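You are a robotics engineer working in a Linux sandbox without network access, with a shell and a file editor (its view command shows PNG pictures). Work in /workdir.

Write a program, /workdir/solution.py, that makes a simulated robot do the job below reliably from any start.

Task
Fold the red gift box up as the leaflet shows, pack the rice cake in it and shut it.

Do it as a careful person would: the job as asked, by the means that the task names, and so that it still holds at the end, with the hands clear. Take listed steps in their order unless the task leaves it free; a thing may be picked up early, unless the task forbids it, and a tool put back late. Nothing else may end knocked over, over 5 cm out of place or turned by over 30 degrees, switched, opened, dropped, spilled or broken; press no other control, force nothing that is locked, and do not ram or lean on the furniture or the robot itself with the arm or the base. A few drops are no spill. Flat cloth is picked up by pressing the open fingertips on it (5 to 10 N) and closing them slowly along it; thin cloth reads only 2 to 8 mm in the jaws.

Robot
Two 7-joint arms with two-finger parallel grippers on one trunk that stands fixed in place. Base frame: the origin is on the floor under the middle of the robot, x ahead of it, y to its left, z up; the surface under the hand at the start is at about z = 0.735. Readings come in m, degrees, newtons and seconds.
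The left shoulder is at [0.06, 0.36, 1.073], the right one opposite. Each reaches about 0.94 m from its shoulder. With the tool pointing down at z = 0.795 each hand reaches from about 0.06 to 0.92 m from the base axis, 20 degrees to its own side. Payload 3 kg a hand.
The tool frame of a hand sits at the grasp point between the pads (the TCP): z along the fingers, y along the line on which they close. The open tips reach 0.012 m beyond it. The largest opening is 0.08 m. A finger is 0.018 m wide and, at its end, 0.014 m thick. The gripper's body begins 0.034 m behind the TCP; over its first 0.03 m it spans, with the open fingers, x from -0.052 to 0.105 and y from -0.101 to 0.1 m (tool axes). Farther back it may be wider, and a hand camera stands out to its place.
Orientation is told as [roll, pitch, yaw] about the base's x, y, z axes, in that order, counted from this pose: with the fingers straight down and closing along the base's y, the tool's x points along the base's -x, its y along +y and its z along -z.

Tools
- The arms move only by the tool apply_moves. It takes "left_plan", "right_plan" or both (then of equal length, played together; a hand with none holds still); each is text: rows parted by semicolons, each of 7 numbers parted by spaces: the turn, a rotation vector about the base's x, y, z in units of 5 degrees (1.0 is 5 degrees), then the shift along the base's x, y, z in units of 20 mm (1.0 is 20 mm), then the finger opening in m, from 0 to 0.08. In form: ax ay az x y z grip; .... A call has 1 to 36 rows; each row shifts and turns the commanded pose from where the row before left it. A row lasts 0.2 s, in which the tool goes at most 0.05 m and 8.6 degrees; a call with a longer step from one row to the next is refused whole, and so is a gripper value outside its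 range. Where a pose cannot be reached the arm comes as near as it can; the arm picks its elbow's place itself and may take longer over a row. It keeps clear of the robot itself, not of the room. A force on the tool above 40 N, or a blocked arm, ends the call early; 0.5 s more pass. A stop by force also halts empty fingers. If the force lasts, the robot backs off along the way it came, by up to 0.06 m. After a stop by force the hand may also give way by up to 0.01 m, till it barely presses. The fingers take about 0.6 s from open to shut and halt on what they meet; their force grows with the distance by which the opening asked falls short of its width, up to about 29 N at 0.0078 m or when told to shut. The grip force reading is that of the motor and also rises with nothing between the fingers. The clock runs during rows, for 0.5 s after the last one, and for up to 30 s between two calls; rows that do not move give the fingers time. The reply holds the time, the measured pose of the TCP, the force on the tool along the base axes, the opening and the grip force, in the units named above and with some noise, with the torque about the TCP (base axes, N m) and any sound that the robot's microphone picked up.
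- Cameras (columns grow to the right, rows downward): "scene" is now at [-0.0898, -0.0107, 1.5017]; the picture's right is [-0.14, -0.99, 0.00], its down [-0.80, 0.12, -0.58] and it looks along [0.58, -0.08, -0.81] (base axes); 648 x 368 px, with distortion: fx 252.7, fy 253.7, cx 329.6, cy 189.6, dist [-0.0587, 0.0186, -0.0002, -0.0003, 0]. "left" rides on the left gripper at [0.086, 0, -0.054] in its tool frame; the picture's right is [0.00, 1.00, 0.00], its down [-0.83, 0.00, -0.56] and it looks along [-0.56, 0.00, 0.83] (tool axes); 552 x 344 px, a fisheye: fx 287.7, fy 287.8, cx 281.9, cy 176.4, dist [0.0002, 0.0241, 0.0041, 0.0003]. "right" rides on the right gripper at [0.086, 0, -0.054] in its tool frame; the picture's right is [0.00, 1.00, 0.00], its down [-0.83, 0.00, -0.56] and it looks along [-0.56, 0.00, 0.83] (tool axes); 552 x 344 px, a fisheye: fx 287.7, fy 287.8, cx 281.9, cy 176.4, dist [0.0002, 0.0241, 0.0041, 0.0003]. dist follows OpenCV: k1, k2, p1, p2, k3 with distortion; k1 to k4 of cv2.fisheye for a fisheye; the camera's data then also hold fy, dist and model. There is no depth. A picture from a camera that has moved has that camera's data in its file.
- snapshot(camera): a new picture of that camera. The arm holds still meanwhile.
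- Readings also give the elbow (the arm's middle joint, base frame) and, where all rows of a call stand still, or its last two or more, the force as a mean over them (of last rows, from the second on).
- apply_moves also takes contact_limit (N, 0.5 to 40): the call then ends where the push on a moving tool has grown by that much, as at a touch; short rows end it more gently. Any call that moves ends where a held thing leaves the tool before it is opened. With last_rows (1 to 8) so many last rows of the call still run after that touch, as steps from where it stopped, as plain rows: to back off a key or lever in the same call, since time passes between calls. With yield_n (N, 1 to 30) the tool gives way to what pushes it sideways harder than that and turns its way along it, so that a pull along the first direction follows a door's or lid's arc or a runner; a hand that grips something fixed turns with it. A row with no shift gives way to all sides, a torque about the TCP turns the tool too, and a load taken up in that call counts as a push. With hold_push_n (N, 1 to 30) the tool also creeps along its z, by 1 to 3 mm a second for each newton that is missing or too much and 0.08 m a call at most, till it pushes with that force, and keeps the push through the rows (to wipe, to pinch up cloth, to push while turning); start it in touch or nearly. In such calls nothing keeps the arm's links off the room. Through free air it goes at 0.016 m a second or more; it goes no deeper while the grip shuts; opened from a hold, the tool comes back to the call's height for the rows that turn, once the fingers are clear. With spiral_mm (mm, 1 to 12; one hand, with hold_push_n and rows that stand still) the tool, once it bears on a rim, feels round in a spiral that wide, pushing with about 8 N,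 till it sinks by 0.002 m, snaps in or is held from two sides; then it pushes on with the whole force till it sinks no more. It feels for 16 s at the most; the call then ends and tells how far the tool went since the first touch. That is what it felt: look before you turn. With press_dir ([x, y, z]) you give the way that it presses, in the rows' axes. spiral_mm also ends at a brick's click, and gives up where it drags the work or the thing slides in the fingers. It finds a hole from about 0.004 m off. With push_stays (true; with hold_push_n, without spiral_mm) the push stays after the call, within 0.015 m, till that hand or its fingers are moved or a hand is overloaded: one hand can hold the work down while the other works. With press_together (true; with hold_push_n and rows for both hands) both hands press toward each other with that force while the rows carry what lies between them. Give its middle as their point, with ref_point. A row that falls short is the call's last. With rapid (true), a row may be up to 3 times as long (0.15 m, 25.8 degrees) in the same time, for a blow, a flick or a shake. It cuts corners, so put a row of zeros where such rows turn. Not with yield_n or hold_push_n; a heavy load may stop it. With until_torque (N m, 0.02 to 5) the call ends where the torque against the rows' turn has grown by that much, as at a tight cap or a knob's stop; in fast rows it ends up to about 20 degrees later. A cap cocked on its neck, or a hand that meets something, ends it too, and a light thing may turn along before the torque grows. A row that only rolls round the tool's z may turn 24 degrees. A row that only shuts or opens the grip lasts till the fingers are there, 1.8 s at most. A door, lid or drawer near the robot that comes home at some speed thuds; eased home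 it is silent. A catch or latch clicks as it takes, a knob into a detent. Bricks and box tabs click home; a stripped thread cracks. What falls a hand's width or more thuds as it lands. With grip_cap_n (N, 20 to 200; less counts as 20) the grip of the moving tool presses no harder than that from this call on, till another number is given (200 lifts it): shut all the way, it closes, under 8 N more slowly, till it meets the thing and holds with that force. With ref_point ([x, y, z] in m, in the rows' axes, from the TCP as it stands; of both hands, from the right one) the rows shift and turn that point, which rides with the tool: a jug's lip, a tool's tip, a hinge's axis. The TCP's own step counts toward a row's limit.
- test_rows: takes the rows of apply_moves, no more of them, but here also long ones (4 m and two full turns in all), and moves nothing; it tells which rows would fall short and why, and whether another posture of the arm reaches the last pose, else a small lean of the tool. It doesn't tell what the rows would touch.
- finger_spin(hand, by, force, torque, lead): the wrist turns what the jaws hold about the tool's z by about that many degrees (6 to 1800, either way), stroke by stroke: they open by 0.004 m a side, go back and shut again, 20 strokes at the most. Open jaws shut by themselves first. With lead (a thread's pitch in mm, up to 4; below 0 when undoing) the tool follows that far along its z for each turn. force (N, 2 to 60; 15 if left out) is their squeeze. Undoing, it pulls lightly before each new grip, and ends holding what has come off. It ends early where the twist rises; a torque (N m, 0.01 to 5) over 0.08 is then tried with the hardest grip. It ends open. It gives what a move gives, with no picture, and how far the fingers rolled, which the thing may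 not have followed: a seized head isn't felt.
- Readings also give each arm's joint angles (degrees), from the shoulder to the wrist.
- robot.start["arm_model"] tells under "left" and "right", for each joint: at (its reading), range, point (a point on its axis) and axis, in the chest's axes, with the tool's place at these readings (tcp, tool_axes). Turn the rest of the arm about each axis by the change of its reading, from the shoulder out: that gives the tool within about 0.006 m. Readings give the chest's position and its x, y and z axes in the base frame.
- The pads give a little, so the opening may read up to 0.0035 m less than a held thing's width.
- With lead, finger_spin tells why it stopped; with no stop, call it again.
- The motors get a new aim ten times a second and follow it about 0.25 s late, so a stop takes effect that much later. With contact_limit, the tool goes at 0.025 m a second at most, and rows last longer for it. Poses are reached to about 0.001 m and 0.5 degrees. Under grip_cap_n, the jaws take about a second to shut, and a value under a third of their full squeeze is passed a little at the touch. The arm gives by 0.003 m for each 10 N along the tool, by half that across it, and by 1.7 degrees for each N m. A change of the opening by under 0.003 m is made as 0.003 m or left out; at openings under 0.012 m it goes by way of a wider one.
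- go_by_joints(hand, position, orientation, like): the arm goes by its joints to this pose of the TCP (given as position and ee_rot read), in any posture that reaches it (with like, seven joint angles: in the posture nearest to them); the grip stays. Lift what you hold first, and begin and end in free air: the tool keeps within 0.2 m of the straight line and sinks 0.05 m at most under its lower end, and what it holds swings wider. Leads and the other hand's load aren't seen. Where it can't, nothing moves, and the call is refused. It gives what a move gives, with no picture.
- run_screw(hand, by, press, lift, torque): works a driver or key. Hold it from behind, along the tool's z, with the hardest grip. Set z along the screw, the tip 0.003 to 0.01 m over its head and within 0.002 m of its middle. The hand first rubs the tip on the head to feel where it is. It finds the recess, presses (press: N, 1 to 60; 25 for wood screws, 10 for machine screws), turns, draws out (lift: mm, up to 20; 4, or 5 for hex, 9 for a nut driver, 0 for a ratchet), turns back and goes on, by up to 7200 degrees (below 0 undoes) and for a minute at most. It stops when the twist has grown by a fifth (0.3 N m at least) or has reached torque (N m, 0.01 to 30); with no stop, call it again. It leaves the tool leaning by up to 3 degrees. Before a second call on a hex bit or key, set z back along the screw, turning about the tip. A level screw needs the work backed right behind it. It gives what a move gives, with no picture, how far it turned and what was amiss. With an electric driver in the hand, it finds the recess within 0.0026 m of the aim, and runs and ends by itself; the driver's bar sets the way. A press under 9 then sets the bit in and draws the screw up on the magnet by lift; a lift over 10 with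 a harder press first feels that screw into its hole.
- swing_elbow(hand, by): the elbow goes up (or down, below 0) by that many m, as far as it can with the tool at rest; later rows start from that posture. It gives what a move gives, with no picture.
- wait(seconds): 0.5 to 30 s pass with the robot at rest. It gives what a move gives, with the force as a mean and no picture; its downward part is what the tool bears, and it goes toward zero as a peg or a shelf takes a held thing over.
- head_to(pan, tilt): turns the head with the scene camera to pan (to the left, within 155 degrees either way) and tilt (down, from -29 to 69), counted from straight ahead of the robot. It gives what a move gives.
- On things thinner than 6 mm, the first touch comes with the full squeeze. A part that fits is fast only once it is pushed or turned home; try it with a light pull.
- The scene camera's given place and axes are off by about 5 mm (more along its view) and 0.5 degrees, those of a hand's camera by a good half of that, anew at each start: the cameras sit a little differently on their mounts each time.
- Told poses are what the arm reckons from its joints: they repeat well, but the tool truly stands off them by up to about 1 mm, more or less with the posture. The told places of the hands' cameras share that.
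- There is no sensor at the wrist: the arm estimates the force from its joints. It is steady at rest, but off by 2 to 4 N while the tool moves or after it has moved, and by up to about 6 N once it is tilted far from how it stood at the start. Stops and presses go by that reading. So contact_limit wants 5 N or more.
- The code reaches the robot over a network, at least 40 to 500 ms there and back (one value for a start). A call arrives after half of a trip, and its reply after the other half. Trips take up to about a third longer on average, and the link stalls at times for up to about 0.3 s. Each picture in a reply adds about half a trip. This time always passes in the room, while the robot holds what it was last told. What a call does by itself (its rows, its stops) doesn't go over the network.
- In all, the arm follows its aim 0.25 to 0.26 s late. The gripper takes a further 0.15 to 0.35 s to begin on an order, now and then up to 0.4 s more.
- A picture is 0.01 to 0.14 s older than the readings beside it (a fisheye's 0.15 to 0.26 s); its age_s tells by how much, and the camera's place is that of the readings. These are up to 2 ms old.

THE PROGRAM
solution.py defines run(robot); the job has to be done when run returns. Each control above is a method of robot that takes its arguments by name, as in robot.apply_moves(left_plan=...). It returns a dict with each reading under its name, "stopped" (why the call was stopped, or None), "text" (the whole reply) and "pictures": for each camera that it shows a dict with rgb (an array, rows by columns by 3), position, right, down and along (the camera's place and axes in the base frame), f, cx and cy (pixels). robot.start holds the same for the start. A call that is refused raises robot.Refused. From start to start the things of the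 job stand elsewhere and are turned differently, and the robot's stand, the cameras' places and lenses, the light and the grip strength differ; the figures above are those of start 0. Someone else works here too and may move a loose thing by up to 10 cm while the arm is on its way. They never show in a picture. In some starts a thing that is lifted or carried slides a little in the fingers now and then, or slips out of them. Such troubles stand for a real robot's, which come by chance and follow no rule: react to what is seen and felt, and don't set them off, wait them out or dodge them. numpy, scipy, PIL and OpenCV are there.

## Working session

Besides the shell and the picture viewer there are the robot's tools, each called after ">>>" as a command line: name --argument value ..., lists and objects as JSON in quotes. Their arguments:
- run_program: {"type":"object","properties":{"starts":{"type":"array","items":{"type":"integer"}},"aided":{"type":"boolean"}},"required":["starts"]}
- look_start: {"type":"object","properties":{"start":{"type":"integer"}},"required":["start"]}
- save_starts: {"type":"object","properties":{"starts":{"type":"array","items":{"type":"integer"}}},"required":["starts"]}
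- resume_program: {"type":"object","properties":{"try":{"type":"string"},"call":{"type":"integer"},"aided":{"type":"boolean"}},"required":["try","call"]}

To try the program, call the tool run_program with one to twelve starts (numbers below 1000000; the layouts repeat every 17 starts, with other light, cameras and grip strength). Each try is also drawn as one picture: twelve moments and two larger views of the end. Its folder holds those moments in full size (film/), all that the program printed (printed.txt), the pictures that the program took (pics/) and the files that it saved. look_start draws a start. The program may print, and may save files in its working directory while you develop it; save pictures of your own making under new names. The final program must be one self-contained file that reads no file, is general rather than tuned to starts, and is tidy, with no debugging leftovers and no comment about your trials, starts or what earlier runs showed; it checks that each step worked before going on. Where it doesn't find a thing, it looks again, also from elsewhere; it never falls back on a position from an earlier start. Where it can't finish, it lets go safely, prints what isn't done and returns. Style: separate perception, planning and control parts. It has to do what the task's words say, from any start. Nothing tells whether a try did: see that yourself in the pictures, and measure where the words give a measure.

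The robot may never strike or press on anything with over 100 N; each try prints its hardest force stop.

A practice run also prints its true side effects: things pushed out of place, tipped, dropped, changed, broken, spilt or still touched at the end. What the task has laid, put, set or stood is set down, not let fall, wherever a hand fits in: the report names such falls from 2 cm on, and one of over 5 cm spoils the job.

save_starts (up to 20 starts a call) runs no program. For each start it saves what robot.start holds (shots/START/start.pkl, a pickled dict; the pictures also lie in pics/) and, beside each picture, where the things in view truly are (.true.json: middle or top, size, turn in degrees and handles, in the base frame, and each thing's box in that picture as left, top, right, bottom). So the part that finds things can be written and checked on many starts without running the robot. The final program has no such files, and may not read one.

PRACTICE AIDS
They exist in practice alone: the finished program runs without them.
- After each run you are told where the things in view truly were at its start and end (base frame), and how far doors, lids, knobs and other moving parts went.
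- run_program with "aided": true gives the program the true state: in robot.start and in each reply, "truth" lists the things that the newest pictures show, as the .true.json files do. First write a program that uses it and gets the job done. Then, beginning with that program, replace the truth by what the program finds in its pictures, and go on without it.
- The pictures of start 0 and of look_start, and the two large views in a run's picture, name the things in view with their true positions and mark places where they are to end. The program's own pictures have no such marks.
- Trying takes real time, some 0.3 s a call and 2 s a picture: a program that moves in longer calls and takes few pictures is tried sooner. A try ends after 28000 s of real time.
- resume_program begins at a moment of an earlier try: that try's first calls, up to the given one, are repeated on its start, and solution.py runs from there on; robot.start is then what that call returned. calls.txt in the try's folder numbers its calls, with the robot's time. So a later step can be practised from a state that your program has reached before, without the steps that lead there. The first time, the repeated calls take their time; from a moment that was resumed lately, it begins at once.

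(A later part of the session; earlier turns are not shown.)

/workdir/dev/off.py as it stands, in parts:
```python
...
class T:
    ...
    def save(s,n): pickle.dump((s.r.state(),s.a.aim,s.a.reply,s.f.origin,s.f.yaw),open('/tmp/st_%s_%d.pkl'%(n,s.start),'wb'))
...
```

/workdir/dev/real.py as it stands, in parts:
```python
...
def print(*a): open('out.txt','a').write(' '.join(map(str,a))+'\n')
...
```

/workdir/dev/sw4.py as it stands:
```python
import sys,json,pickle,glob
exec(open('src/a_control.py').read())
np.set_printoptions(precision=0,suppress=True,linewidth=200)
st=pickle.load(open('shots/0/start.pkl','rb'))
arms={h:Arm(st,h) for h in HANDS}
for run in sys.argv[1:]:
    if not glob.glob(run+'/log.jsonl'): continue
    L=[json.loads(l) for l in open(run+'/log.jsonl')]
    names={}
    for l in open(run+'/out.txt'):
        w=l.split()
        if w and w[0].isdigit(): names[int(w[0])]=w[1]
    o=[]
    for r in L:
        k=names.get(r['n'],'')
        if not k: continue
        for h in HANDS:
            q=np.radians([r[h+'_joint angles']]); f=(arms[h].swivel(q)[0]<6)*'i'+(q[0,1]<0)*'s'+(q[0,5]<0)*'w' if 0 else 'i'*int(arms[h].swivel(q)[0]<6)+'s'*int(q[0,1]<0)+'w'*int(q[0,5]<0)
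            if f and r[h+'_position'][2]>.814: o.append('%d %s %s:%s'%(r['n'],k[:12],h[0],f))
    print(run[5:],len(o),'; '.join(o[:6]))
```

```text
truly, at the start (base frame, m): red gift box middle [0.464, -0.135, 0.745], turned -88.0 degrees; rice cake middle [0.605, 0.141, 0.765], turned 11.0 degrees; red gift box inside top [0.468, -0.135, 0.747], turned -88.0 degrees; red gift box right inner wall middle [0.472, -0.328, 0.745], turned to -0.0 degrees (shut 90.0, open 0.0); red gift box right wall top middle [0.471, -0.296, 0.745], turned to -0.0 degrees (shut 90.0, open 0.0); red gift box right outer wall middle [0.469, -0.263, 0.745], turned to 0.0 degrees (shut 90.0, open 0.0); red gift box right back ear middle [0.543, -0.247, 0.745], turned to 0.0 degrees (shut 90.0, open 0.0); red gift box right front ear middle [0.394, -0.253, 0.745], turned to -0.0 degrees (shut 90.0, open 0.0); red gift box right lid wing middle [0.618, -0.237, 0.745], turned to 0.0 degrees (shut 90.0, open 0.0); red gift box back wall middle [0.54, -0.132, 0.745], turned to -0.0 degrees (shut 90.0, open 0.0); red gift box front wall middle [0.389, -0.138, 0.745], turned to 0.0 degrees (shut 90.0, open 0.0); red gift box lid middle [0.615, -0.129, 0.745], turned to -0.0 degrees (shut 90.0, open 0.0); red gift box left inner wall middle [0.457, 0.058, 0.745], turned to -0.0 degrees (shut 90.0, open 0.0); red gift box left lid wing middle [0.61, -0.021, 0.745], turned to 0.0 degrees (shut 90.0, open 0.0); red gift box left back ear middle [0.534, -0.017, 0.745], turned to 0.0 degrees (shut 90.0, open 0.0); gift box work board middle [0.649, -0.128, 0.739], turned -88.0 degrees
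truly, at the end (base frame, m): red gift box left wall top middle [0.468, -0.07, 0.805], turned to 85.6 degrees (shut 90.0, open 0.0); red gift box right wall top middle [0.468, -0.26, 0.805], turned to 88.6 degrees (shut 90.0, open 0.0); red gift box left outer wall middle [0.468, -0.067, 0.775], turned to 89.5 degrees (shut 90.0, open 0.0); red gift box right outer wall middle [0.468, -0.264, 0.775], turned to 89.5 degrees (shut 90.0, open 0.0); red gift box left inner wall middle [0.468, -0.074, 0.776], turned to 93.7 degrees (shut 90.0, open 0.0); red gift box right inner wall middle [0.468, -0.256, 0.776], turned to 90.7 degrees (shut 90.0, open 0.0); red gift box lid middle [0.47, -0.165, 0.803], turned to 91.5 degrees (shut 90.0, open 0.0); red gift box back wall middle [0.515, -0.165, 0.775], turned to 90.1 degrees (shut 90.0, open 0.0); red gift box front wall middle [0.422, -0.165, 0.775], turned to 89.6 degrees (shut 90.0, open 0.0); gift box work board middle [0.649, -0.128, 0.739], turned -88.0 degrees; gift box leaflet middle [0.828, -0.121, 0.877], turned -88.0 degrees
truly, parts that move: red gift box right inner wall turns from 90 (shut) to 0 (open) degrees: -0 at the start, -0 to 109.9 on the way, 90.7 at the end; red gift box right wall top turns from 90 (shut) to 0 (open) degrees: -0 at the start, -0 to 92.3 on the way, 88.6 at the end; red gift box right outer wall turns from 90 (shut) to 0 (open) degrees: 0 at the start, 0 to 90.4 on the way, 89.5 at the end; red gift box right back ear turns from 90 (shut) to 0 (open) degrees: 0 at the start, -0.1 to 89.9 on the way, 89.4 at the end; red gift box right front ear turns from 90 (shut) to 0 (open) degrees: -0 at the start, -0 to 89.9 on the way, 89.4 at the end; red gift box right lid wing turns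 from 90 (shut) to 0 (open) degrees: 0 at the start, -0.5 to 110.2 on the way, 88.9 at the end; red gift box back wall turns from 90 (shut) to 0 (open) degrees: -0 at the start, -0 to 97.8 on the way, 90.1 at the end; red gift box front wall turns from 90 (shut) to 0 (open) degrees: 0 at the start, -0.8 to 89.6 on the way, 89.6 at the end
The box is folded, packed and shut.

start 621: the program ran to its end; ended at 419 s after 243 calls; force stops 0; side effects: none; picture: runs/091_start621/film.png
truly, at the start (base frame, m): red gift box middle [0.431, -0.131, 0.745], turned -91.0 degrees; rice cake middle [0.556, 0.11, 0.765], turned 127.0 degrees; red gift box inside top [0.435, -0.131, 0.747], turned -91.0 degrees; red gift box right lid wing middle [0.579, -0.242, 0.745], turned to 0.0 degrees (shut 90.0, open 0.0); red gift box right back ear middle [0.504, -0.247, 0.745], turned to 0.0 degrees (shut 90.0, open 0.0); red gift box right outer wall middle [0.429, -0.259, 0.745], turned to 0.0 degrees (shut 90.0, open 0.0); red gift box right wall top middle [0.429, -0.292, 0.745], turned to -0.0 degrees (shut 90.0, open 0.0); red gift box right inner wall middle [0.428, -0.324, 0.745], turned to -0.0 degrees (shut 90.0, open 0.0); red gift box lid middle [0.582, -0.134, 0.745], turned to -0.0 degrees (shut 90.0, open 0.0); red gift box back wall middle [0.507, -0.132, 0.745], turned to -0.0 degrees (shut 90.0, open 0.0); gift box work board middle [0.616, -0.134, 0.739], turned -91.0 degrees; red gift box tuck flap middle [0.653, -0.135, 0.745], turned to -0.0 degrees (shut 90.0, open 0.0); red gift box right front ear middle [0.355, -0.245, 0.745], turned to -0.0 degrees (shut 90.0, open 0.0); gift box leaflet middle [0.795, -0.137, 0.877],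 turned -91.0 degrees; red gift box left inner wall middle [0.435, 0.062, 0.745], turned to -0.0 degrees (shut 90.0, open 0.0); red gift box left back ear middle [0.508, -0.017, 0.745], turned to 0.0 degrees (shut 90.0, open 0.0)
truly, at the end (base frame, m): red gift box right wall top middle [0.456, -0.302, 0.805], turned to 88.7 degrees (shut 90.0, open 0.0); red gift box left wall top middle [0.462, -0.111, 0.805], turned to 84.9 degrees (shut 90.0, open 0.0); red gift box right outer wall middle [0.456, -0.305, 0.775], turned to 89.5 degrees (shut 90.0, open 0.0); red gift box left outer wall middle [0.462, -0.108, 0.775], turned to 89.5 degrees (shut 90.0, open 0.0); red gift box right inner wall middle [0.456, -0.298, 0.776], turned to 90.6 degrees (shut 90.0, open 0.0); red gift box left inner wall middle [0.462, -0.115, 0.776], turned to 94.4 degrees (shut 90.0, open 0.0); red gift box lid middle [0.46, -0.206, 0.803], turned to 91.5 degrees (shut 90.0, open 0.0); red gift box front wall middle [0.412, -0.205, 0.775], turned to 89.5 degrees (shut 90.0, open 0.0); gift box work board middle [0.616, -0.134, 0.739], turned -91.0 degrees; gift box leaflet middle [0.795, -0.137, 0.877], turned -91.0 degrees
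truly, parts that move: red gift box right lid wing turns from 90 (shut) to 0 (open) degrees: 0 at the start, -0.6 to 111.8 on the way, 88.9 at the end; red gift box right back ear turns from 90 (shut) to 0 (open) degrees: 0 at the start, -0.1 to 90 on the way, 89.4 at the end; red gift box right outer wall turns from 90 (shut) to 0 (open) degrees: 0 at the start, 0 to 90.4 on the way, 89.5 at the end; red gift box right wall top turns from 90 (shut) to 0 (open) degrees: -0 at the start, -0 to 92.5 on the way, 88.7 at the end; red gift box right inner wall turns from 90 (shut) to 0 (open) degrees: -0 at the start, -0 to 111.1 on the way, 90.6 at the end; red gift box lid turns from 90 (shut) to 0 (open) degrees: -0 at the start, -51.9 to 91.5 on the way, 91.5 at the end; red gift box back wall turns from 90 (shut) to 0 (open) degrees: -0 at the start, -0 to 97.8 on the way, 89.9 at the end; red gift box tuck flap turns from 90 (shut) to 0 (open) degrees: -0 at the start, -1.5 to 132.9 on the way, 88.1 at the end
The box is folded, packed and shut.

start 623: the program ran to its end; ended at 446 s after 243 calls; force stops 0; side effects: none; picture: runs/091_start623/film.png
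truly, at the start (base frame, m): red gift box middle [0.421, -0.139, 0.745], turned -89.0 degrees; rice cake middle [0.598, 0.118, 0.765], turned 64.0 degrees; red gift box inside top [0.425, -0.139, 0.747], turned -89.0 degrees; red gift box left lid wing middle [0.569, -0.029, 0.745], turned to 0.0 degrees (shut 90.0, open 0.0); red gift box left back ear middle [0.494, -0.023, 0.745], turned to 0.0 degrees (shut 90.0, open 0.0); red gift box left inner wall middle [0.418, 0.054, 0.745], turned to -0.0 degrees (shut 90.0, open 0.0); red gift box right back ear middle [0.497, -0.253, 0.745], turned to 0.0 degrees (shut 90.0, open 0.0); red gift box right wall top middle [0.423, -0.3, 0.745], turned to -0.0 degrees (shut 90.0, open 0.0); red gift box right outer wall middle [0.422, -0.267, 0.745], turned to 0.0 degrees (shut 90.0, open 0.0); red gift box right inner wall middle [0.423, -0.332, 0.745], turned to -0.0 degrees (shut 90.0, open 0.0); red gift box left wall top middle [0.419, 0.022, 0.745], turned to -0.0 degrees (shut 90.0, open 0.0); red gift box right lid wing middle [0.572, -0.245, 0.745], turned to 0.0 degrees (shut 90.0, open 0.0); red gift box left outer wall middle [0.419, -0.011, 0.745], turned to 0.0 degrees (shut 90.0, open 0.0); red gift box right front ear middle [0.348, -0.255, 0.745], turned to -0.0 degrees (shut 90.0, open 0.0); red gift box back wall middle [0.497, -0.138, 0.745], turned to -0.0 degrees (shut 90.0, open 0.0); red gift box lid middle [0.571, -0.137, 0.745], turned to -0.0 degrees (shut 90.0, open 0.0)
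truly, at the end (base frame, m): red gift box left wall top middle [0.478, -0.065, 0.804], turned to 90.5 degrees (shut 90.0, open 0.0); red gift box right wall top middle [0.472, -0.255, 0.805], turned to 85.0 degrees (shut 90.0, open 0.0); red gift box left outer wall middle [0.478, -0.061, 0.775], turned to 89.5 degrees (shut 90.0, open 0.0); red gift box right outer wall middle [0.472, -0.258, 0.775], turned to 89.5 degrees (shut 90.0, open 0.0); red gift box left lid wing middle [0.48, -0.072, 0.782], turned to 88.9 degrees (shut 90.0, open 0.0); red gift box left inner wall middle [0.478, -0.068, 0.776], turned to 88.8 degrees (shut 90.0, open 0.0); red gift box right inner wall middle [0.472, -0.251, 0.776], turned to 94.2 degrees (shut 90.0, open 0.0); red gift box lid middle [0.477, -0.16, 0.803], turned to 91.5 degrees (shut 90.0, open 0.0); red gift box front wall middle [0.428, -0.158, 0.775], turned to 89.6 degrees (shut 90.0, open 0.0); gift box work board middle [0.606, -0.137, 0.739], turned -89.0 degrees; gift box leaflet middle [0.785, -0.134, 0.877], turned -89.0 degrees
truly, parts that move: red gift box left lid wing turns from 90 (shut) to 0 (open) degrees: 0 at the start, 0 to 114.4 on the way, 88.9 at the end; red gift box left back ear turns from 90 (shut) to 0 (open) degrees: 0 at the start, 0 to 90.4 on the way, 89.4 at the end; red gift box left inner wall turns from 90 (shut) to 0 (open) degrees: -0 at the start, -0 to 109.8 on the way, 88.8 at the end; red gift box right back ear turns from 90 (shut) to 0 (open) degrees: 0 at the start, -0.1 to 90 on the way, 89.4 at the end; red gift box right wall top turns from 90 (shut) to 0 (open) degrees: -0 at the start, -0 to 92.5 on the way, 85 at the end; red gift box right outer wall turns from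 90 (shut) to 0 (open) degrees: 0 at the start, 0 to 90.4 on the way, 89.5 at the end; red gift box right inner wall turns from 90 (shut) to 0 (open) degrees: -0 at the start, -0 to 109.9 on the way, 94.2 at the end; red gift box left wall top turns from 90 (shut) to 0 (open) degrees: -0 at the start, -0.3 to 98 on the way, 90.5 at the end
The box is folded, packed and shut.

start 626: the program ran to its end; ended at 503 s after 245 calls; force stops 0; side effects: none; picture: runs/091_start626/film.png
truly, at the start (base frame, m): red gift box middle [0.383, -0.075, 0.745], turned -89.0 degrees; rice cake middle [0.549, 0.181, 0.765], turned -161.0 degrees; red gift box inside top [0.387, -0.075, 0.747], turned -89.0 degrees; red gift box right lid wing middle [0.534, -0.181, 0.745], turned to 0.0 degrees (shut 90.0, open 0.0); red gift box right back ear middle [0.458, -0.189, 0.745], turned to 0.0 degrees (shut 90.0, open 0.0); red gift box right inner wall middle [0.385, -0.267, 0.745], turned to -0.0 degrees (shut 90.0, open 0.0); red gift box right wall top middle [0.384, -0.235, 0.745], turned to -0.0 degrees (shut 90.0, open 0.0); red gift box right outer wall middle [0.384, -0.203, 0.745], turned to 0.0 degrees (shut 90.0, open 0.0); red gift box lid middle [0.533, -0.073, 0.745], turned to -0.0 degrees (shut 90.0, open 0.0); red gift box back wall middle [0.459, -0.074, 0.745], turned to -0.0 degrees (shut 90.0, open 0.0); red gift box right front ear middle [0.309, -0.19, 0.745], turned to -0.0 degrees (shut 90.0, open 0.0); gift box work board middle [0.568, -0.073, 0.739], turned -89.0 degrees; red gift box tuck flap middle [0.604, -0.072, 0.745], turned to -0.0 degrees (shut 90.0, open 0.0); gift box leaflet middle [0.746, -0.071, 0.877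], turned -89.0 degrees; red gift box left inner wall middle [0.381, 0.118, 0.745], turned to -0.0 degrees (shut 90.0, open 0.0); red gift box left back ear middle [0.456, 0.041, 0.745], turned to 0.0 degrees (shut 90.0, open 0.0)
truly, at the end (base frame, m): red gift box right wall top middle [0.46, -0.247, 0.805], turned to 84.0 degrees (shut 90.0, open 0.0); red gift box left wall top middle [0.459, -0.056, 0.805], turned to 83.8 degrees (shut 90.0, open 0.0); red gift box right outer wall middle [0.46, -0.25, 0.775], turned to 89.5 degrees (shut 90.0, open 0.0); red gift box left outer wall middle [0.459, -0.053, 0.775], turned to 89.5 degrees (shut 90.0, open 0.0); red gift box right inner wall middle [0.46, -0.243, 0.776], turned to 95.3 degrees (shut 90.0, open 0.0); red gift box left inner wall middle [0.459, -0.06, 0.776], turned to 95.5 degrees (shut 90.0, open 0.0); gift box work board middle [0.568, -0.073, 0.739], turned -89.0 degrees; red gift box lid middle [0.461, -0.151, 0.803], turned to 91.5 degrees (shut 90.0, open 0.0); red gift box front wall middle [0.413, -0.152, 0.775], turned to 89.6 degrees (shut 90.0, open 0.0); gift box leaflet middle [0.747, -0.071, 0.877], turned -89.0 degrees
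truly, parts that move: red gift box right lid wing turns from 90 (shut) to 0 (open) degrees: 0 at the start, -0.3 to 97.9 on the way, 88.9 at the end; red gift box right back ear turns from 90 (shut) to 0 (open) degrees: 0 at the start, -0.1 to 89.8 on the way, 89.4 at the end; red gift box right inner wall turns from 90 (shut) to 0 (open) degrees: -0 at the start, -0 to 110.1 on the way, 95.3 at the end; red gift box right wall top turns from 90 (shut) to 0 (open) degrees: -0 at the start, -0 to 92.2 on the way, 84 at the end; red gift box right outer wall turns from 90 (shut) to 0 (open) degrees: 0 at the start, 0 to 90.4 on the way, 89.5 at the end; red gift box lid turns from 90 (shut) to 0 (open) degrees: -0 at the start, -51.5 to 91.5 on the way, 91.5 at the end; red gift box back wall turns from 90 (shut) to 0 (open) degrees: -0 at the start, -0 to 98.6 on the way, 89.6 at the end; red gift box right front ear turns from 90 (shut) to 0 (open) degrees: -0 at the start, -0 to 89.8 on the way, 89.4 at the end
The box is folded, packed and shut.

start 612: the program ran to its end; ended at 589 s after 267 calls; force stops 0; side effects: none; picture: runs/091_start612/film.png
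truly, at the start (base frame, m): red gift box middle [0.386, -0.191, 0.745], turned -89.0 degrees; rice cake middle [0.488, 0.083, 0.765], turned -3.0 degrees; red gift box inside top [0.39, -0.191, 0.747], turned -89.0 degrees; red gift box right wall top middle [0.389, -0.352, 0.745], turned to -0.0 degrees (shut 90.0, open 0.0); red gift box right inner wall middle [0.39, -0.384, 0.745], turned to -0.0 degrees (shut 90.0, open 0.0); red gift box right outer wall middle [0.388, -0.319, 0.745], turned to 0.0 degrees (shut 90.0, open 0.0); red gift box right back ear middle [0.462, -0.305, 0.745], turned to 0.0 degrees (shut 90.0, open 0.0); red gift box right front ear middle [0.314, -0.308, 0.745], turned to -0.0 degrees (shut 90.0, open 0.0); red gift box right lid wing middle [0.538, -0.297, 0.745], turned to 0.0 degrees (shut 90.0, open 0.0); red gift box back wall middle [0.462, -0.19, 0.745], turned to -0.0 degrees (shut 90.0, open 0.0); red gift box front wall middle [0.31, -0.193, 0.745], turned to 0.0 degrees (shut 90.0, open 0.0); red gift box lid middle [0.536, -0.188, 0.745], turned to -0.0 degrees (shut 90.0, open 0.0); red gift box left inner wall middle [0.382, 0.001, 0.745], turned to -0.0 degrees (shut 90.0, open 0.0); gift box work board middle [0.571, -0.188, 0.739], turned -89.0 degrees; red gift box left wall top middle [0.383, -0.031, 0.745], turned to -0.0 degrees (shut 90.0, open 0.0); red gift box left outer wall middle [0.383, -0.063, 0.745], turned to 0.0 degrees (shut 90.0, open 0.0)
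truly, at the end (base frame, m): red gift box left wall top middle [0.47, -0.064, 0.805], turned to 82.1 degrees (shut 90.0, open 0.0); red gift box right wall top middle [0.455, -0.254, 0.805], turned to 84.3 degrees (shut 90.0, open 0.0); red gift box left outer wall middle [0.47, -0.061, 0.775], turned to 89.6 degrees (shut 90.0, open 0.0); red gift box right outer wall middle [0.455, -0.257, 0.775], turned to 89.5 degrees (shut 90.0, open 0.0); red gift box left inner wall middle [0.469, -0.068, 0.777], turned to 97.1 degrees (shut 90.0, open 0.0); red gift box right inner wall middle [0.455, -0.25, 0.776], turned to 95.0 degrees (shut 90.0, open 0.0); red gift box lid middle [0.463, -0.159, 0.803], turned to 91.5 degrees (shut 90.0, open 0.0); red gift box front wall middle [0.416, -0.155, 0.775], turned to 89.5 degrees (shut 90.0, open 0.0); gift box work board middle [0.571, -0.188, 0.739], turned -89.0 degrees; gift box leaflet middle [0.75, -0.184, 0.877], turned -89.0 degrees
truly, parts that move: red gift box right wall top turns from 90 (shut) to 0 (open) degrees: -0 at the start, -0 to 92 on the way, 84.3 at the end; red gift box right inner wall turns from 90 (shut) to 0 (open) degrees: -0 at the start, -0 to 106 on the way, 95 at the end; red gift box right outer wall turns from 90 (shut) to 0 (open) degrees: 0 at the start, 0 to 90.4 on the way, 89.5 at the end; red gift box right back ear turns from 90 (shut) to 0 (open) degrees: 0 at the start, -0.2 to 89.9 on the way, 89.4 at the end; red gift box right front ear turns from 90 (shut) to 0 (open) degrees: -0 at the start, -0 to 89.8 on the way, 89.4 at the end; red gift box right lid wing turns from 90 (shut) to 0 (open) degrees: 0 at the start, -0.7 to 104 on the way, 88.9 at the end; red gift box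 back wall turns from 90 (shut) to 0 (open) degrees: -0 at the start, -0 to 99 on the way, 90.2 at the end; red gift box front wall turns from 90 (shut) to 0 (open) degrees: 0 at the start, -0.7 to 89.5 on the way, 89.5 at the end
The box is folded, packed and shut.

start 619: the program ran to its end; ended at 487 s after 279 calls; force stops 0; side effects: none; picture: runs/091_start619/film.png
truly, at the start (base frame, m): red gift box middle [0.617, -0.108, 0.745], turned -43.0 degrees; rice cake middle [0.569, 0.121, 0.765], turned 51.0 degrees; red gift box inside top [0.62, -0.105, 0.747], turned -43.0 degrees; red gift box front wall middle [0.565, -0.163, 0.745], turned to 0.0 degrees (shut 90.0, open 0.0); red gift box right front ear middle [0.65, -0.241, 0.745], turned to -0.0 degrees (shut 90.0, open 0.0); red gift box left lid wing middle [0.641, 0.076, 0.745], turned to 0.0 degrees (shut 90.0, open 0.0); red gift box left front ear middle [0.482, -0.083, 0.745], turned to -0.0 degrees (shut 90.0, open 0.0); red gift box right outer wall middle [0.71, -0.195, 0.745], turned to 0.0 degrees (shut 90.0, open 0.0); red gift box left back ear middle [0.584, 0.025, 0.745], turned to 0.0 degrees (shut 90.0, open 0.0); red gift box right wall top middle [0.734, -0.218, 0.745], turned to -0.0 degrees (shut 90.0, open 0.0); red gift box left inner wall middle [0.476, 0.024, 0.745], turned to -0.0 degrees (shut 90.0, open 0.0); red gift box left wall top middle [0.5, 0.002, 0.745], turned to -0.0 degrees (shut 90.0, open 0.0); red gift box right inner wall middle [0.758, -0.24, 0.745], turned to -0.0 degrees (shut 90.0, open 0.0); red gift box left outer wall middle [0.524, -0.02, 0.745], turned to 0.0 degrees (shut 90.0, open 0.0); gift box leaflet middle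 [0.866, 0.158, 0.877], turned -43.0 degrees; red gift box back wall middle [0.669, -0.052, 0.745], turned to -0.0 degrees (shut 90.0, open 0.0)
truly, at the end (base frame, m): red gift box right wall top middle [0.553, -0.138, 0.804], turned to 90.1 degrees (shut 90.0, open 0.0); red gift box left wall top middle [0.553, 0.053, 0.805], turned to 87.3 degrees (shut 90.0, open 0.0); red gift box right outer wall middle [0.553, -0.141, 0.775], turned to 89.5 degrees (shut 90.0, open 0.0); red gift box left outer wall middle [0.553, 0.056, 0.775], turned to 89.5 degrees (shut 90.0, open 0.0); red gift box right inner wall middle [0.553, -0.134, 0.776], turned to 89.2 degrees (shut 90.0, open 0.0); red gift box left inner wall middle [0.553, 0.049, 0.776], turned to 92.0 degrees (shut 90.0, open 0.0); red gift box lid middle [0.554, -0.042, 0.803], turned to 91.5 degrees (shut 90.0, open 0.0); red gift box front wall middle [0.506, -0.042, 0.775], turned to 89.5 degrees (shut 90.0, open 0.0); gift box work board middle [0.744, 0.027, 0.739], turned -43.0 degrees; gift box leaflet middle [0.866, 0.157, 0.877], turned -43.0 degrees
truly, parts that move: red gift box front wall turns from 90 (shut) to 0 (open) degrees: 0 at the start, -0.7 to 89.5 on the way, 89.5 at the end; red gift box right front ear turns from 90 (shut) to 0 (open) degrees: -0 at the start, -0 to 91.6 on the way, 89.4 at the end; red gift box left lid wing turns from 90 (shut) to 0 (open) degrees: 0 at the start, 0 to 112.7 on the way, 88.9 at the end; red gift box left front ear turns from 90 (shut) to 0 (open) degrees: -0 at the start, -0 to 90.2 on the way, 89.4 at the end; red gift box right outer wall turns from 90 (shut) to 0 (open) degrees: 0 at the start, 0 to 90.4 on the way, 89.5 at the end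; red gift box left back ear turns from 90 (shut) to 0 (open) degrees: 0 at the start, 0 to 90.3 on the way, 89.4 at the end; red gift box right wall top turns from 90 (shut) to 0 (open) degrees: -0 at the start, -0.2 to 92.2 on the way, 90.1 at the end; red gift box left inner wall turns from 90 (shut) to 0 (open) degrees: -0 at the start, -0 to 107.5 on the way, 92 at the end
Trying to fold the right double wall: it has not worked yet.
The box is folded, packed and shut.
```

```bash
cd /workdir && for r in runs/091_*; do echo "== $r"; grep -h -E "bring_cake|lay_cake|inside|TROUBLE|clear_off" $r/out.txt | grep -v take_cake_ends | sed -E 's/carry_cake\+//g; s/g[0-9.]+\/[0-9]+//g' | cut -c1-150; done
```

```text
== runs/091_start308
174 bring_cake t=311 d[-0.  1.] y0 t0 |  cake[-113. -143.   97.] y90 t98 | l[ 1.  1. -2.]  r[ 3. -3. -1.]  
178 release_cake+lay_cake t=316 d[-0.  1.] y0 t0 |  cake[ -99. -143.   25.] y90 t94 | l[-0. -0. -2.]  r[ 0. -0.  0.]  
179 clear_off t=320 d[-0.  1.] y0 t0 |  | l[-0. -1. -2.]  r[ 1. -0. -1.]  
    inside True [ 6.  1. 25.] 
== runs/091_start510
51 clear_off t=76 d[1. 0.] y0 t0 |  | l[ 1. -1.  1.]  r[1. 0. 2.]  
200 bring_cake t=390 d[0. 1.] y0 t0 |  cake[-116.   24.   95.] y84 t104 | l[ 1.  4. -1.]  r[ 1. -3.  0.]  
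204 release_cake+lay_cake t=396 d[0. 1.] y0 t0 |  cake[-100.   23.   25.] y85 t96 | l[-1.  1. -1.]  r[ 1. -1. -0.]  
205 clear_off t=400 d[0. 1.] y0 t0 |  | l[-1.  1.  1.]  r[-0. -1.  3.]  
    inside True [ 6.  0. 25.] 
== runs/091_start512
185 bring_cake t=381 d[-1.  1.] y0 t0 |  cake[-104. -149.   96.] y88 t97 | l[ 2.  3. -0.]  r[-1. -2. -0.]  
189 release_cake+lay_cake t=387 d[-1.  1.] y0 t0 |  cake[ -91. -150.   25.] y88 t94 | l[0. 1. 2.]  r[-2.  0. -1.]  
190 clear_off t=391 d[-1.  1.] y0 t0 |  | l[1. 1. 2.]  r[-1. -0. -0.]  
    inside True [ 6. -2. 25.] 
== runs/091_start513
184 bring_cake t=333 d[ 2. -4.] y0 t0 |  cake[-152.   53.   97.] y88 t110 | l[ 1.  0. -1.]  r[ 2. -3. -1.]  
188 release_cake+lay_cake t=338 d[ 2. -4.] y0 t0 |  cake[-133.   53.   25.] y89 t96 | l[-1. -0. -1.]  r[ 1. -0. -0.]  
189 clear_off t=342 d[ 2. -4.] y0 t0 |  | l[ 2. -1.  0.]  r[-2. -1. -1.]  
    inside True [ 8.  4. 25.] 
== runs/091_start525
173 bring_cake t=376 d[2. 1.] y0 t0 |  cake[-117.  -77.   98.] y84 t107 | l[-1.  5. -2.]  r[ 1. -2. -1.]  
177 release_cake+lay_cake t=385 d[2. 1.] y0 t0 |  cake[-96. -79.  25.] y84 t83 | l[-1.  0.  0.]  r[-1.  1.  1.]  
178 clear_off t=389 d[2. 1.] y0 t0 |  | l[-2. -1.  1.]  r[ 1. -0.  1.]  
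    inside True [11. -0. 25.] 
== runs/091_start612
50 clear_off t=84 d[0. 1.] y0 t0 |  | l[-0.  0. -1.]  r[-0. -1. -2.]  
199 bring_cake t=439 d[-0.  1.] y0 t0 |  cake[-114.   26.   96.] y84 t112 | l[-0.  4. -2.]  r[-1. -2. -1.]  
203 release_cake+lay_cake t=447 d[-0.  1.] y0 t0 |  cake[-94.  23.  25.] y83 t96 | l[-0.  1. -1.]  r[-1.  1. -0.]  
204 clear_off t=450 d[-0.  1.] y0 t0 |  | l[ 0.  1. -2.]  r[-2. -1. -0.]  
    inside True [10. -1. 25.] 
== runs/091_start613
183 bring_cake t=420 d[0. 0.] y-0 t0 |  cake[-141.  -81.   95.] y89 t14 | l[ 0.  5. -2.]  r[-0. -1. -2.]  
187 release_cake+lay_cake t=427 d[0. 0.] y-0 t0 |  cake[-122.  -81.   23.] y88 t0 | l[-0.  1. -2.]  r[-1.  2. -1.]  
188 clear_off t=431 d[0. 0.] y-0 t0 |  | l[-1.  1. -1.]  r[ 0.  0. -0.]  
    inside True [10.  0. 23.] 
== runs/091_start617
176 bring_cake t=312 d[0. 0.] y-0 t0 |  cake[-190.  -31.   97.] y87 t113 | l[2. 5. 0.]  r[ 1. -3. -3.]  
180 release_cake+lay_cake t=317 d[0. 0.] y-0 t0 |  cake[-170.  -32.   25.] y86 t96 | l[ 2.  0. -0.]  r[-1. -0. -3.]  
181 clear_off t=321 d[0. 0.] y-0 t0 |  | l[1. 1. 0.]  r[-1. -2. -2.]  
    inside True [10.  1. 25.] 
== runs/091_start619
50 clear_off t=63 d[-0.  1.] y0 t0 |  | l[-1. -1. -1.]  r[-1.  1. -1.]  
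210 bring_cake t=366 d[0. 1.] y-0 t0 |  cake[-189.   97.   96.] y42 t109 | l[ 0.  2. -1.]  r[-1. -2. -3.]  
214 release_cake+lay_cake t=371 d[0. 1.] y-0 t0 |  cake[-177.   84.   25.] y42 t96 | l[ 0. -0. -0.]  r[-1. -1. -1.]  
215 clear_off t=375 d[0. 1.] y-0 t0 |  | l[ 1. -1. -1.]  r[-1. -1. -0.]  
    inside True [ 7. -1. 25.] 
== runs/091_start621
175 bring_cake t=302 d[1. 1.] y0 t0 |  cake[-160.  -78.   97.] y86 t108 | l[ 2.  4. -2.]  r[ 2. -1. -3.]  
179 release_cake+lay_cake t=307 d[1. 1.] y0 t0 |  cake[-139.  -80.   25.] y85 t83 | l[ 2. -1. -1.]  r[ 0.  0. -4.]  
180 clear_off t=311 d[1. 1.] y0 t0 |  | l[ 2. -0.  1.]  r[-0.  0. -1.]  
    inside True [12. -1. 25.] 
== runs/091_start623
176 bring_cake t=324 d[-0. -0.] y1 t0 |  cake[-142.  -25.   96.] y85 t111 | l[ 1.  3. -2.]  r[ 2. -4. -2.]  
180 release_cake+lay_cake t=330 d[-0. -0.] y1 t0 |  cake[-121.  -26.   25.] y85 t96 | l[-0. -0. -0.]  r[-0. -1. -2.]  
181 clear_off t=333 d[-0. -0.] y1 t0 |  | l[ 1.  0. -0.]  r[ 0. -0. -0.]  
    inside True [11.  1. 25.] 
== runs/091_start626
177 bring_cake t=364 d[ 1. -1.] y0 t0 |  cake[-116.  -87.   98.] y84 t99 | l[-0.  5. -2.]  r[ 2. -4. -1.]  
181 release_cake+lay_cake t=371 d[ 1. -1.] y0 t0 |  cake[-103.  -88.   25.] y84 t94 | l[-1.  1. -1.]  r[ 1. -2. -0.]  
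182 clear_off t=375 d[ 1. -1.] y0 t0 |  | l[-1.  2. -1.]  r[ 1. -1. -1.]  
    inside True [ 4.  1. 25.] 
```

```bash
cd /workdir && export OMP_NUM_THREADS=1 OPENBLAS_NUM_THREADS=1 && python3 dev/sw4.py runs/091_* | cut -c1-200; python3 - <<'E'
import json,glob
for run in sorted(glob.glob('/workdir/runs/091_*')):
    L=[json.loads(l) for l in open(run+'/log.jsonl')]
    print(run[-3:],[(r['n'],r['args']['hand']) for r in L if r['call']=='go_by_joints' and r['n']>3],[r['n'] for r in L if r['call']=='swing_elbow' and r['args']['by']==0.3], sum('efus' in l for l in open(run+'/calls.txt')))
E
```

```text
091_start308 2 79 let_go_front l:i; 83 park~ l:i
091_start510 2 80 fold_back_wa r:i; 84 park r:s
091_start512 2 79 let_go_front l:i; 83 park~ l:i
091_start513 0 
091_start525 6 173 carry_cake+c r:isw; 177 carry_cake+r r:s; 178 clear_off r:s; 179 park r:s; 180 park~ r:s; 187 park r:s
091_start612 2 80 fold_back_wa r:i; 84 park r:s
091_start613 0 
091_start617 0 
091_start619 0 
091_start621 0 
091_start623 0 
091_start626 0 
308 [(85, 'left')] [84] 0
510 [(85, 'right')] [] 0
512 [(85, 'left')] [84] 0
513 [] [] 0
525 [(189, 'right')] [188] 0
612 [(85, 'right')] [] 0
613 [] [] 0
617 [] [] 0
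619 [] [] 0
621 [] [] 0
623 [] [] 0
626 [] [] 0
```

```bash
cd /workdir && ls start0/pics runs/091_start621/film | head -30; python3 - <<'E'
from PIL import Image
a=Image.open('/workdir/runs/090_start513/pics/187_scene.png').crop((295,45,440,160)).resize((870,690),Image.LANCZOS)
import glob
fs=sorted(glob.glob('/workdir/runs/091_start621/pics/*_right.png'))
W=Image.new('RGB',(870+552*2,690)); W.paste(a,(0,0))
for i,k in enumerate((1,2,-9,-12)): W.paste(Image.open(fs[k]),(870+552*(i%2),344*(i//2)))
W.save('/tmp/a.png')
E
```

```text
runs/091_start621/film:
00_0s.png
01_27s.png
02_61s.png
03_115s.png
04_146s.png
05_204s.png
06_256s.png
07_277s.png
08_315s.png
09_363s.png
10_406s.png
11_419s.png

start0/pics:
000_left.json
000_left.png
000_right.json
000_right.png
000_scene.json
000_scene.png
```

View /tmp/a.png

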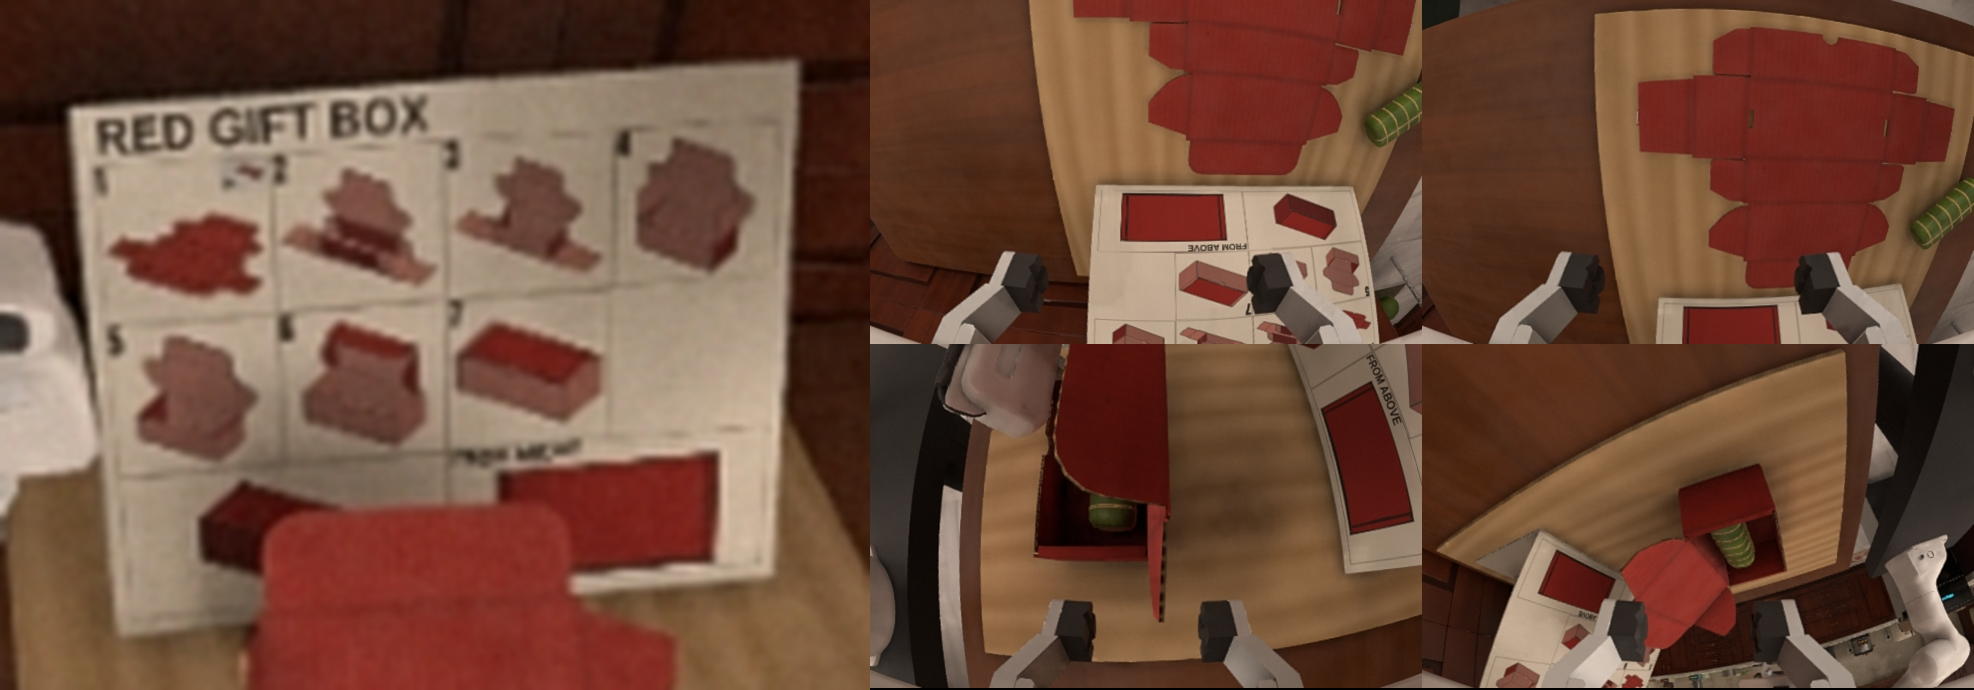

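```bash
cd /workdir; for s in 621 619; do sed -n '/ carry/,/swing_lid/p' runs/091_start$s/out.txt | grep -v "cake" | sed -E 's/cake\[[^|]*//' | cut -c1-170 | tail -26; echo; done; cat dev/job.py | head -70
```

```text
    held 178 [ 454. -208.  841.] t108 err [  2. -21.  -2.   9.] 
180 clear_off t=311 d[1. 1.] y0 t0 |  | l[ 2. -0.  1.] g80.2/0 r[-0.  0. -1.] g76.0/0 
181 park t=312 d[1. 1.] y0 t0 |  | l[ 3. -0.  1.] g80.2/0 r[-1.  3. -2.] g39.9/0 
182 park~ t=315 d[1. 1.] y0 t0 |  | l[ 1. -0.  1.] g39.9/0 r[-1.  2. -3.] g39.9/0 
    look 185 0.5s guess[-1. -1. -0.] got[-1.  1. -1.]  
    inside True [12. -1. 25.] 
    look 193 0.9s guess[-3. -0. -1.] got[-1. -1. -0.]  
    look 197 0.9s guess[-0.  0. -0.] got[-0.  1. -0.]  
    look 203 0.7s guess[ 0. -0. -0.] got[-0. -1. -0.]  
    look 209 0.9s guess[-0. -1. -0.] got[-2. -1. -0.]  
210 park t=359 d[2. 1.] y0 t0 |  | l[-0. -1.  0.] g9.5/41 r[-2.  1. -3.] g39.9/0 
211 leave_side~ t=363 d[2. 1.] y0 t0 |  | l[ 2. -1.  0.] g40.7/0 r[-1.  1. -1.] g39.9/0 
    look 214 0.9s guess[-2. -1. -0.] got[-1. -0. -0.]  
    look 219 1.1s guess[ 6.  1. -0.] got[-0. -0.  0.]  
    look 223 0.4s guess[-2. -2. -2.] got[-2. -1. -1.]  
226 take_ridge+lower_lid+tuck_in+press_lid~ t=401 d[1. 1.] y1 t0 | Lid=91 T=88 lw=89 rw=89 | l[ 1.  0. -1.] g31.9/0 r[-2. -1. 18.] g39.9/0 STOP stopped in row 6 (left han
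227 park t=404 d[1. 1.] y1 t0 |  | l[1. 1. 0.] g31.9/0 r[-2.  2. -3.] g39.9/0 
228 park~ t=406 d[1. 1.] y1 t0 |  | l[ 2. -1.  0.] g39.9/0 r[-1.  2. -3.] g39.9/0 
    look 231 0.9s guess[-2. -1. -1.] got[-0.  0. -0.]  
    down True
235 press_lid_home~ t=414 d[ 0. -0.] y0 t0 |  | l[2. 2. 0.] g0.0/32 r[-1.  1. -2.] g39.9/0 
236 park t=416 d[ 0. -0.] y0 t0 |  | l[2. 2. 1.] g0.0/32 r[-0.  2. -2.] g39.9/0 
237 park~ t=418 d[ 0. -0.] y0 t0 |  | l[ 3. -0.  0.] g39.9/0 r[-1.  1. -1.] g39.9/0 
    look 240 0.8s guess[-0.  0. -0.] got[-1.  0. -0.]  
    down True
The box is folded, packed and shut.

216 park t=376 d[0. 1.] y-0 t0 |  | l[-0. -1. -1.] g80.0/0 r[-1. -0. -1.] g40.0/0 
217 park~ t=379 d[0. 1.] y-0 t0 |  | l[-1. -2. -1.] g40.0/0 r[-1. -1. -1.] g40.0/0 
    look 220 0.4s guess[-0. -1.  0.] got[-0. -1.  0.]  
    inside True [ 7. -1. 25.] 
225 take_lid~ t=390 d[0. 2.] y-0 t0 |  | l[-1. -1. -2.] g40.0/0 r[ 1. -3. -1.] g2.9/27 HOP
    look 229 0.6s guess[-2. -2.  0.] got[-1. -1.  0.]  
    look 233 1.0s guess[ 0. -1.  0.] got[ 0. -1.  1.]  
236 let_go_lid~ t=410 d[ 1. -0.] y0 t0 | Lid=-10 | l[-1.  1.  0.] g9.6/27 r[ 1. -0. -1.] g40.0/0 
    look 239 1.1s guess[-1.  0. -0.] got[ 1. -0.  0.]  
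242 fold_wing t=424 d[-1.  0.] y-0 t0 | Lid=-19 rw=71 | l[-1.  1. -0.] g9.6/27 r[-1.  1. -0.] g59.8/0 HOP
    look 245 1.1s guess[ 1. -0.  0.] got[ 1. -1. -1.]  
246 park t=427 d[-1.  1.] y1 t0 |  | l[-0. -1. -1.] g9.6/27 r[ 0. -2. -0.] g40.0/0 
247 leave_side~ t=431 d[-1.  1.] y1 t0 |  | l[ 1. -2. -0.] g39.7/0 r[-1. -1.  0.] g40.0/0 
    look 250 0.9s guess[ 1. -1. -1.] got[-0. -1.  0.]  
    look 255 1.1s guess[ 5. -1.  0.] got[ 3.  1. -0.]  
    look 259 0.3s guess[ 1. -0. -2.] got[ 1. -1. -2.]  
263 park t=472 d[1. 2.] y-0 t0 |  | l[-1. -0. -2.] g31.0/0 r[-1. -1. -1.] g40.0/0 
264 park~ t=474 d[1. 2.] y-0 t0 |  | l[-1. -2. -1.] g40.0/0 r[-0. -1. -1.] g40.0/0 
    look 267 0.7s guess[-1. -2.  0.] got[ 0. -1.  0.]  
    down True
271 press_lid_home~ t=482 d[-0.  1.] y-0 t0 |  | l[ 0. -2. -0.] g0.0/21 r[ 0. -1. -0.] g40.0/0 
272 park t=483 d[-0.  1.] y-0 t0 |  | l[ 0. -2. -0.] g0.0/20 r[-1. -2. -0.] g40.0/0 
273 park~ t=485 d[-0.  1.] y-0 t0 |  | l[-1. -2. -1.] g40.0/0 r[-2. -1. -1.] g40.0/0 
    look 276 0.8s guess[ 0. -1.  0.] got[ 1. -1.  0.]  
    down True
The box is folded, packed and shut.

"""offline: whole job on my physics model with truth-stubbed eyes.  job.py [-v] start ..."""
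exec(open('/workdir/dev/off.py').read())
NOISE=float(os.environ.get('NOISE',0)); VERB='-v' in sys.argv
def tbox():
    r=M.reply(None); A={t['name'][13:]:t['now'] for t in r['truth'] if 'now' in t}; return Box(truth_frame(r),A)
def noisy(b,loose):
    return Box(b.frame.moved(*M.rng.normal(0,NOISE,2),yaw=M.rng.normal(0,NOISE*.35)),{c:a+M.rng.normal(0,NOISE*(1 if c in('back wall','lid') else 2))*(c in loose or 8<abs(a)<80) for c,a in b.angles.items()})
Eyes.views=lambda s:[M.wait(0.1)]
Eyes.calibrate=lambda s,b,v:b
def find_blank(v): return tbox()
def locate_box(g,v,changed,*a):
    b=tbox(); e=g.frame.from_base(b.frame.origin)[:2]
    if VERB: print('      look: off',e,'%.0f'%(b.frame.yaw-g.frame.yaw),' '.join('%s=%.0f(%.0f)'%(SH['red gift box '+c],b.angles[c],g.angles[c]) for c in CREASES if abs(b.angles[c]-g.angles[c])>4))
    return noisy(b,changed)
def find_board(v,f): return f.moved(185)
def find_cake(v,*a):
    c=[t for t in M.reply(None)['truth'] if t['name']=='rice cake'][0]; return Cake(np.array(c['centre'])*1000+M.rng.normal(0,NOISE,3),c['yaw'],0)
def cake_is_at(v,c):
    e=find_cake(v).centre-c.centre; VERB and print('      held',e); return np.linalg.norm(e)<20
follow_cake=find_cake
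def lid_is_down(b,v): return tbox().angles["lid"]>66
def cake_is_inside(b,v): p=b.frame.from_base(find_cake(v).centre); return abs(p[0])<30 and abs(p[1])<30 and p[2]<30
NAMES=[]
import inspect
src=open('/workdir/src/c_plan.py').read()
def named(n,f):
    def w(*a,**k):
        r=f(*a,**k)
        if isinstance(r,list) and r and isinstance(r[0],Beat): NAMES.append(n)
        return r
    return w
for n in re.findall(r'^def (\w+)',src,re.M): globals()[n]=named(n,globals()[n])
play0=Arms.play
def play(s,f,beats,later=(),**k):
    name='+'.join(NAMES)+('~' if f.side<0 else ''); NAMES.clear(); ACC.clear(); b0=tbox(); err=''
    try: play0(s,f,beats,later,**k)
    except Trouble as e: err=' TROUBLE '+str(e); raise
    finally:
        b=tbox(); fl=' '.join('%s=%.0f'%kv for kv in sorted(ACC.items()) if kv[0][0]=='!' or re.search('cake|leaf|table|core',kv[0]) and kv[1]>0.5 and 'floor' not in kv[0] and not('cake' in name and 'tip' in kv[0] and kv[1]<14))
        if fl or err: FLAGS.append(name+':'+fl+err)
        if VERB: print('%s t=%.0f d%s y%.1f | %s | %s%s'%(name,s.reply['time_s'],b0.frame.from_base(b.frame.origin)[:2],b.frame.yaw-b0.frame.yaw,' '.join('%s=%.0f'%(SH['red gift box '+c],a) for c,a in b.angles.items() if abs(a-b0.angles[c])>1.5),' '.join('%s=%.0f'%kv for kv in sorted(ACC.items()) if kv[0][0] in '!H' or kv[1]>6 and re.search('[LR](tip|sha|bod|bla|cam|sta|l7)|cake',kv[0])),err))
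Arms.play=play
def make(start,**kw):
    global M,ACC,FLAGS
    M=Model(start,**kw); ACC={}; FLAGS=[]
    def wrap(am):
        def w(**k):
            r=am(**k)
            for k,v in M.log.items(): ACC[k]=(min if k[0]=='!' and 'reach' not in k else max)(ACC.get(k,v),v)
            return r
        return w
    M.apply_moves=wrap(M.apply_moves); M.go_by_joints=wrap(M.go_by_joints); M.swing_elbow=wrap(M.swing_elbow); return M
if __name__=='__main__':
  for s in [a for a in sys.argv[1:] if a[0]!='-']:
    run(make(int(s),seed=int(s)+int(os.environ.get('SEED',0)))); b=tbox()
    print('==',s,'t=%.0f'%M.d.time,b.frame.origin[:2],' '.join('%s=%.0f'%(SH['red gift box '+c],a) for c,a in b.angles.items() if c in('lid','tuck flap','back wall','front wall')),FLAGS,flush=True)
```

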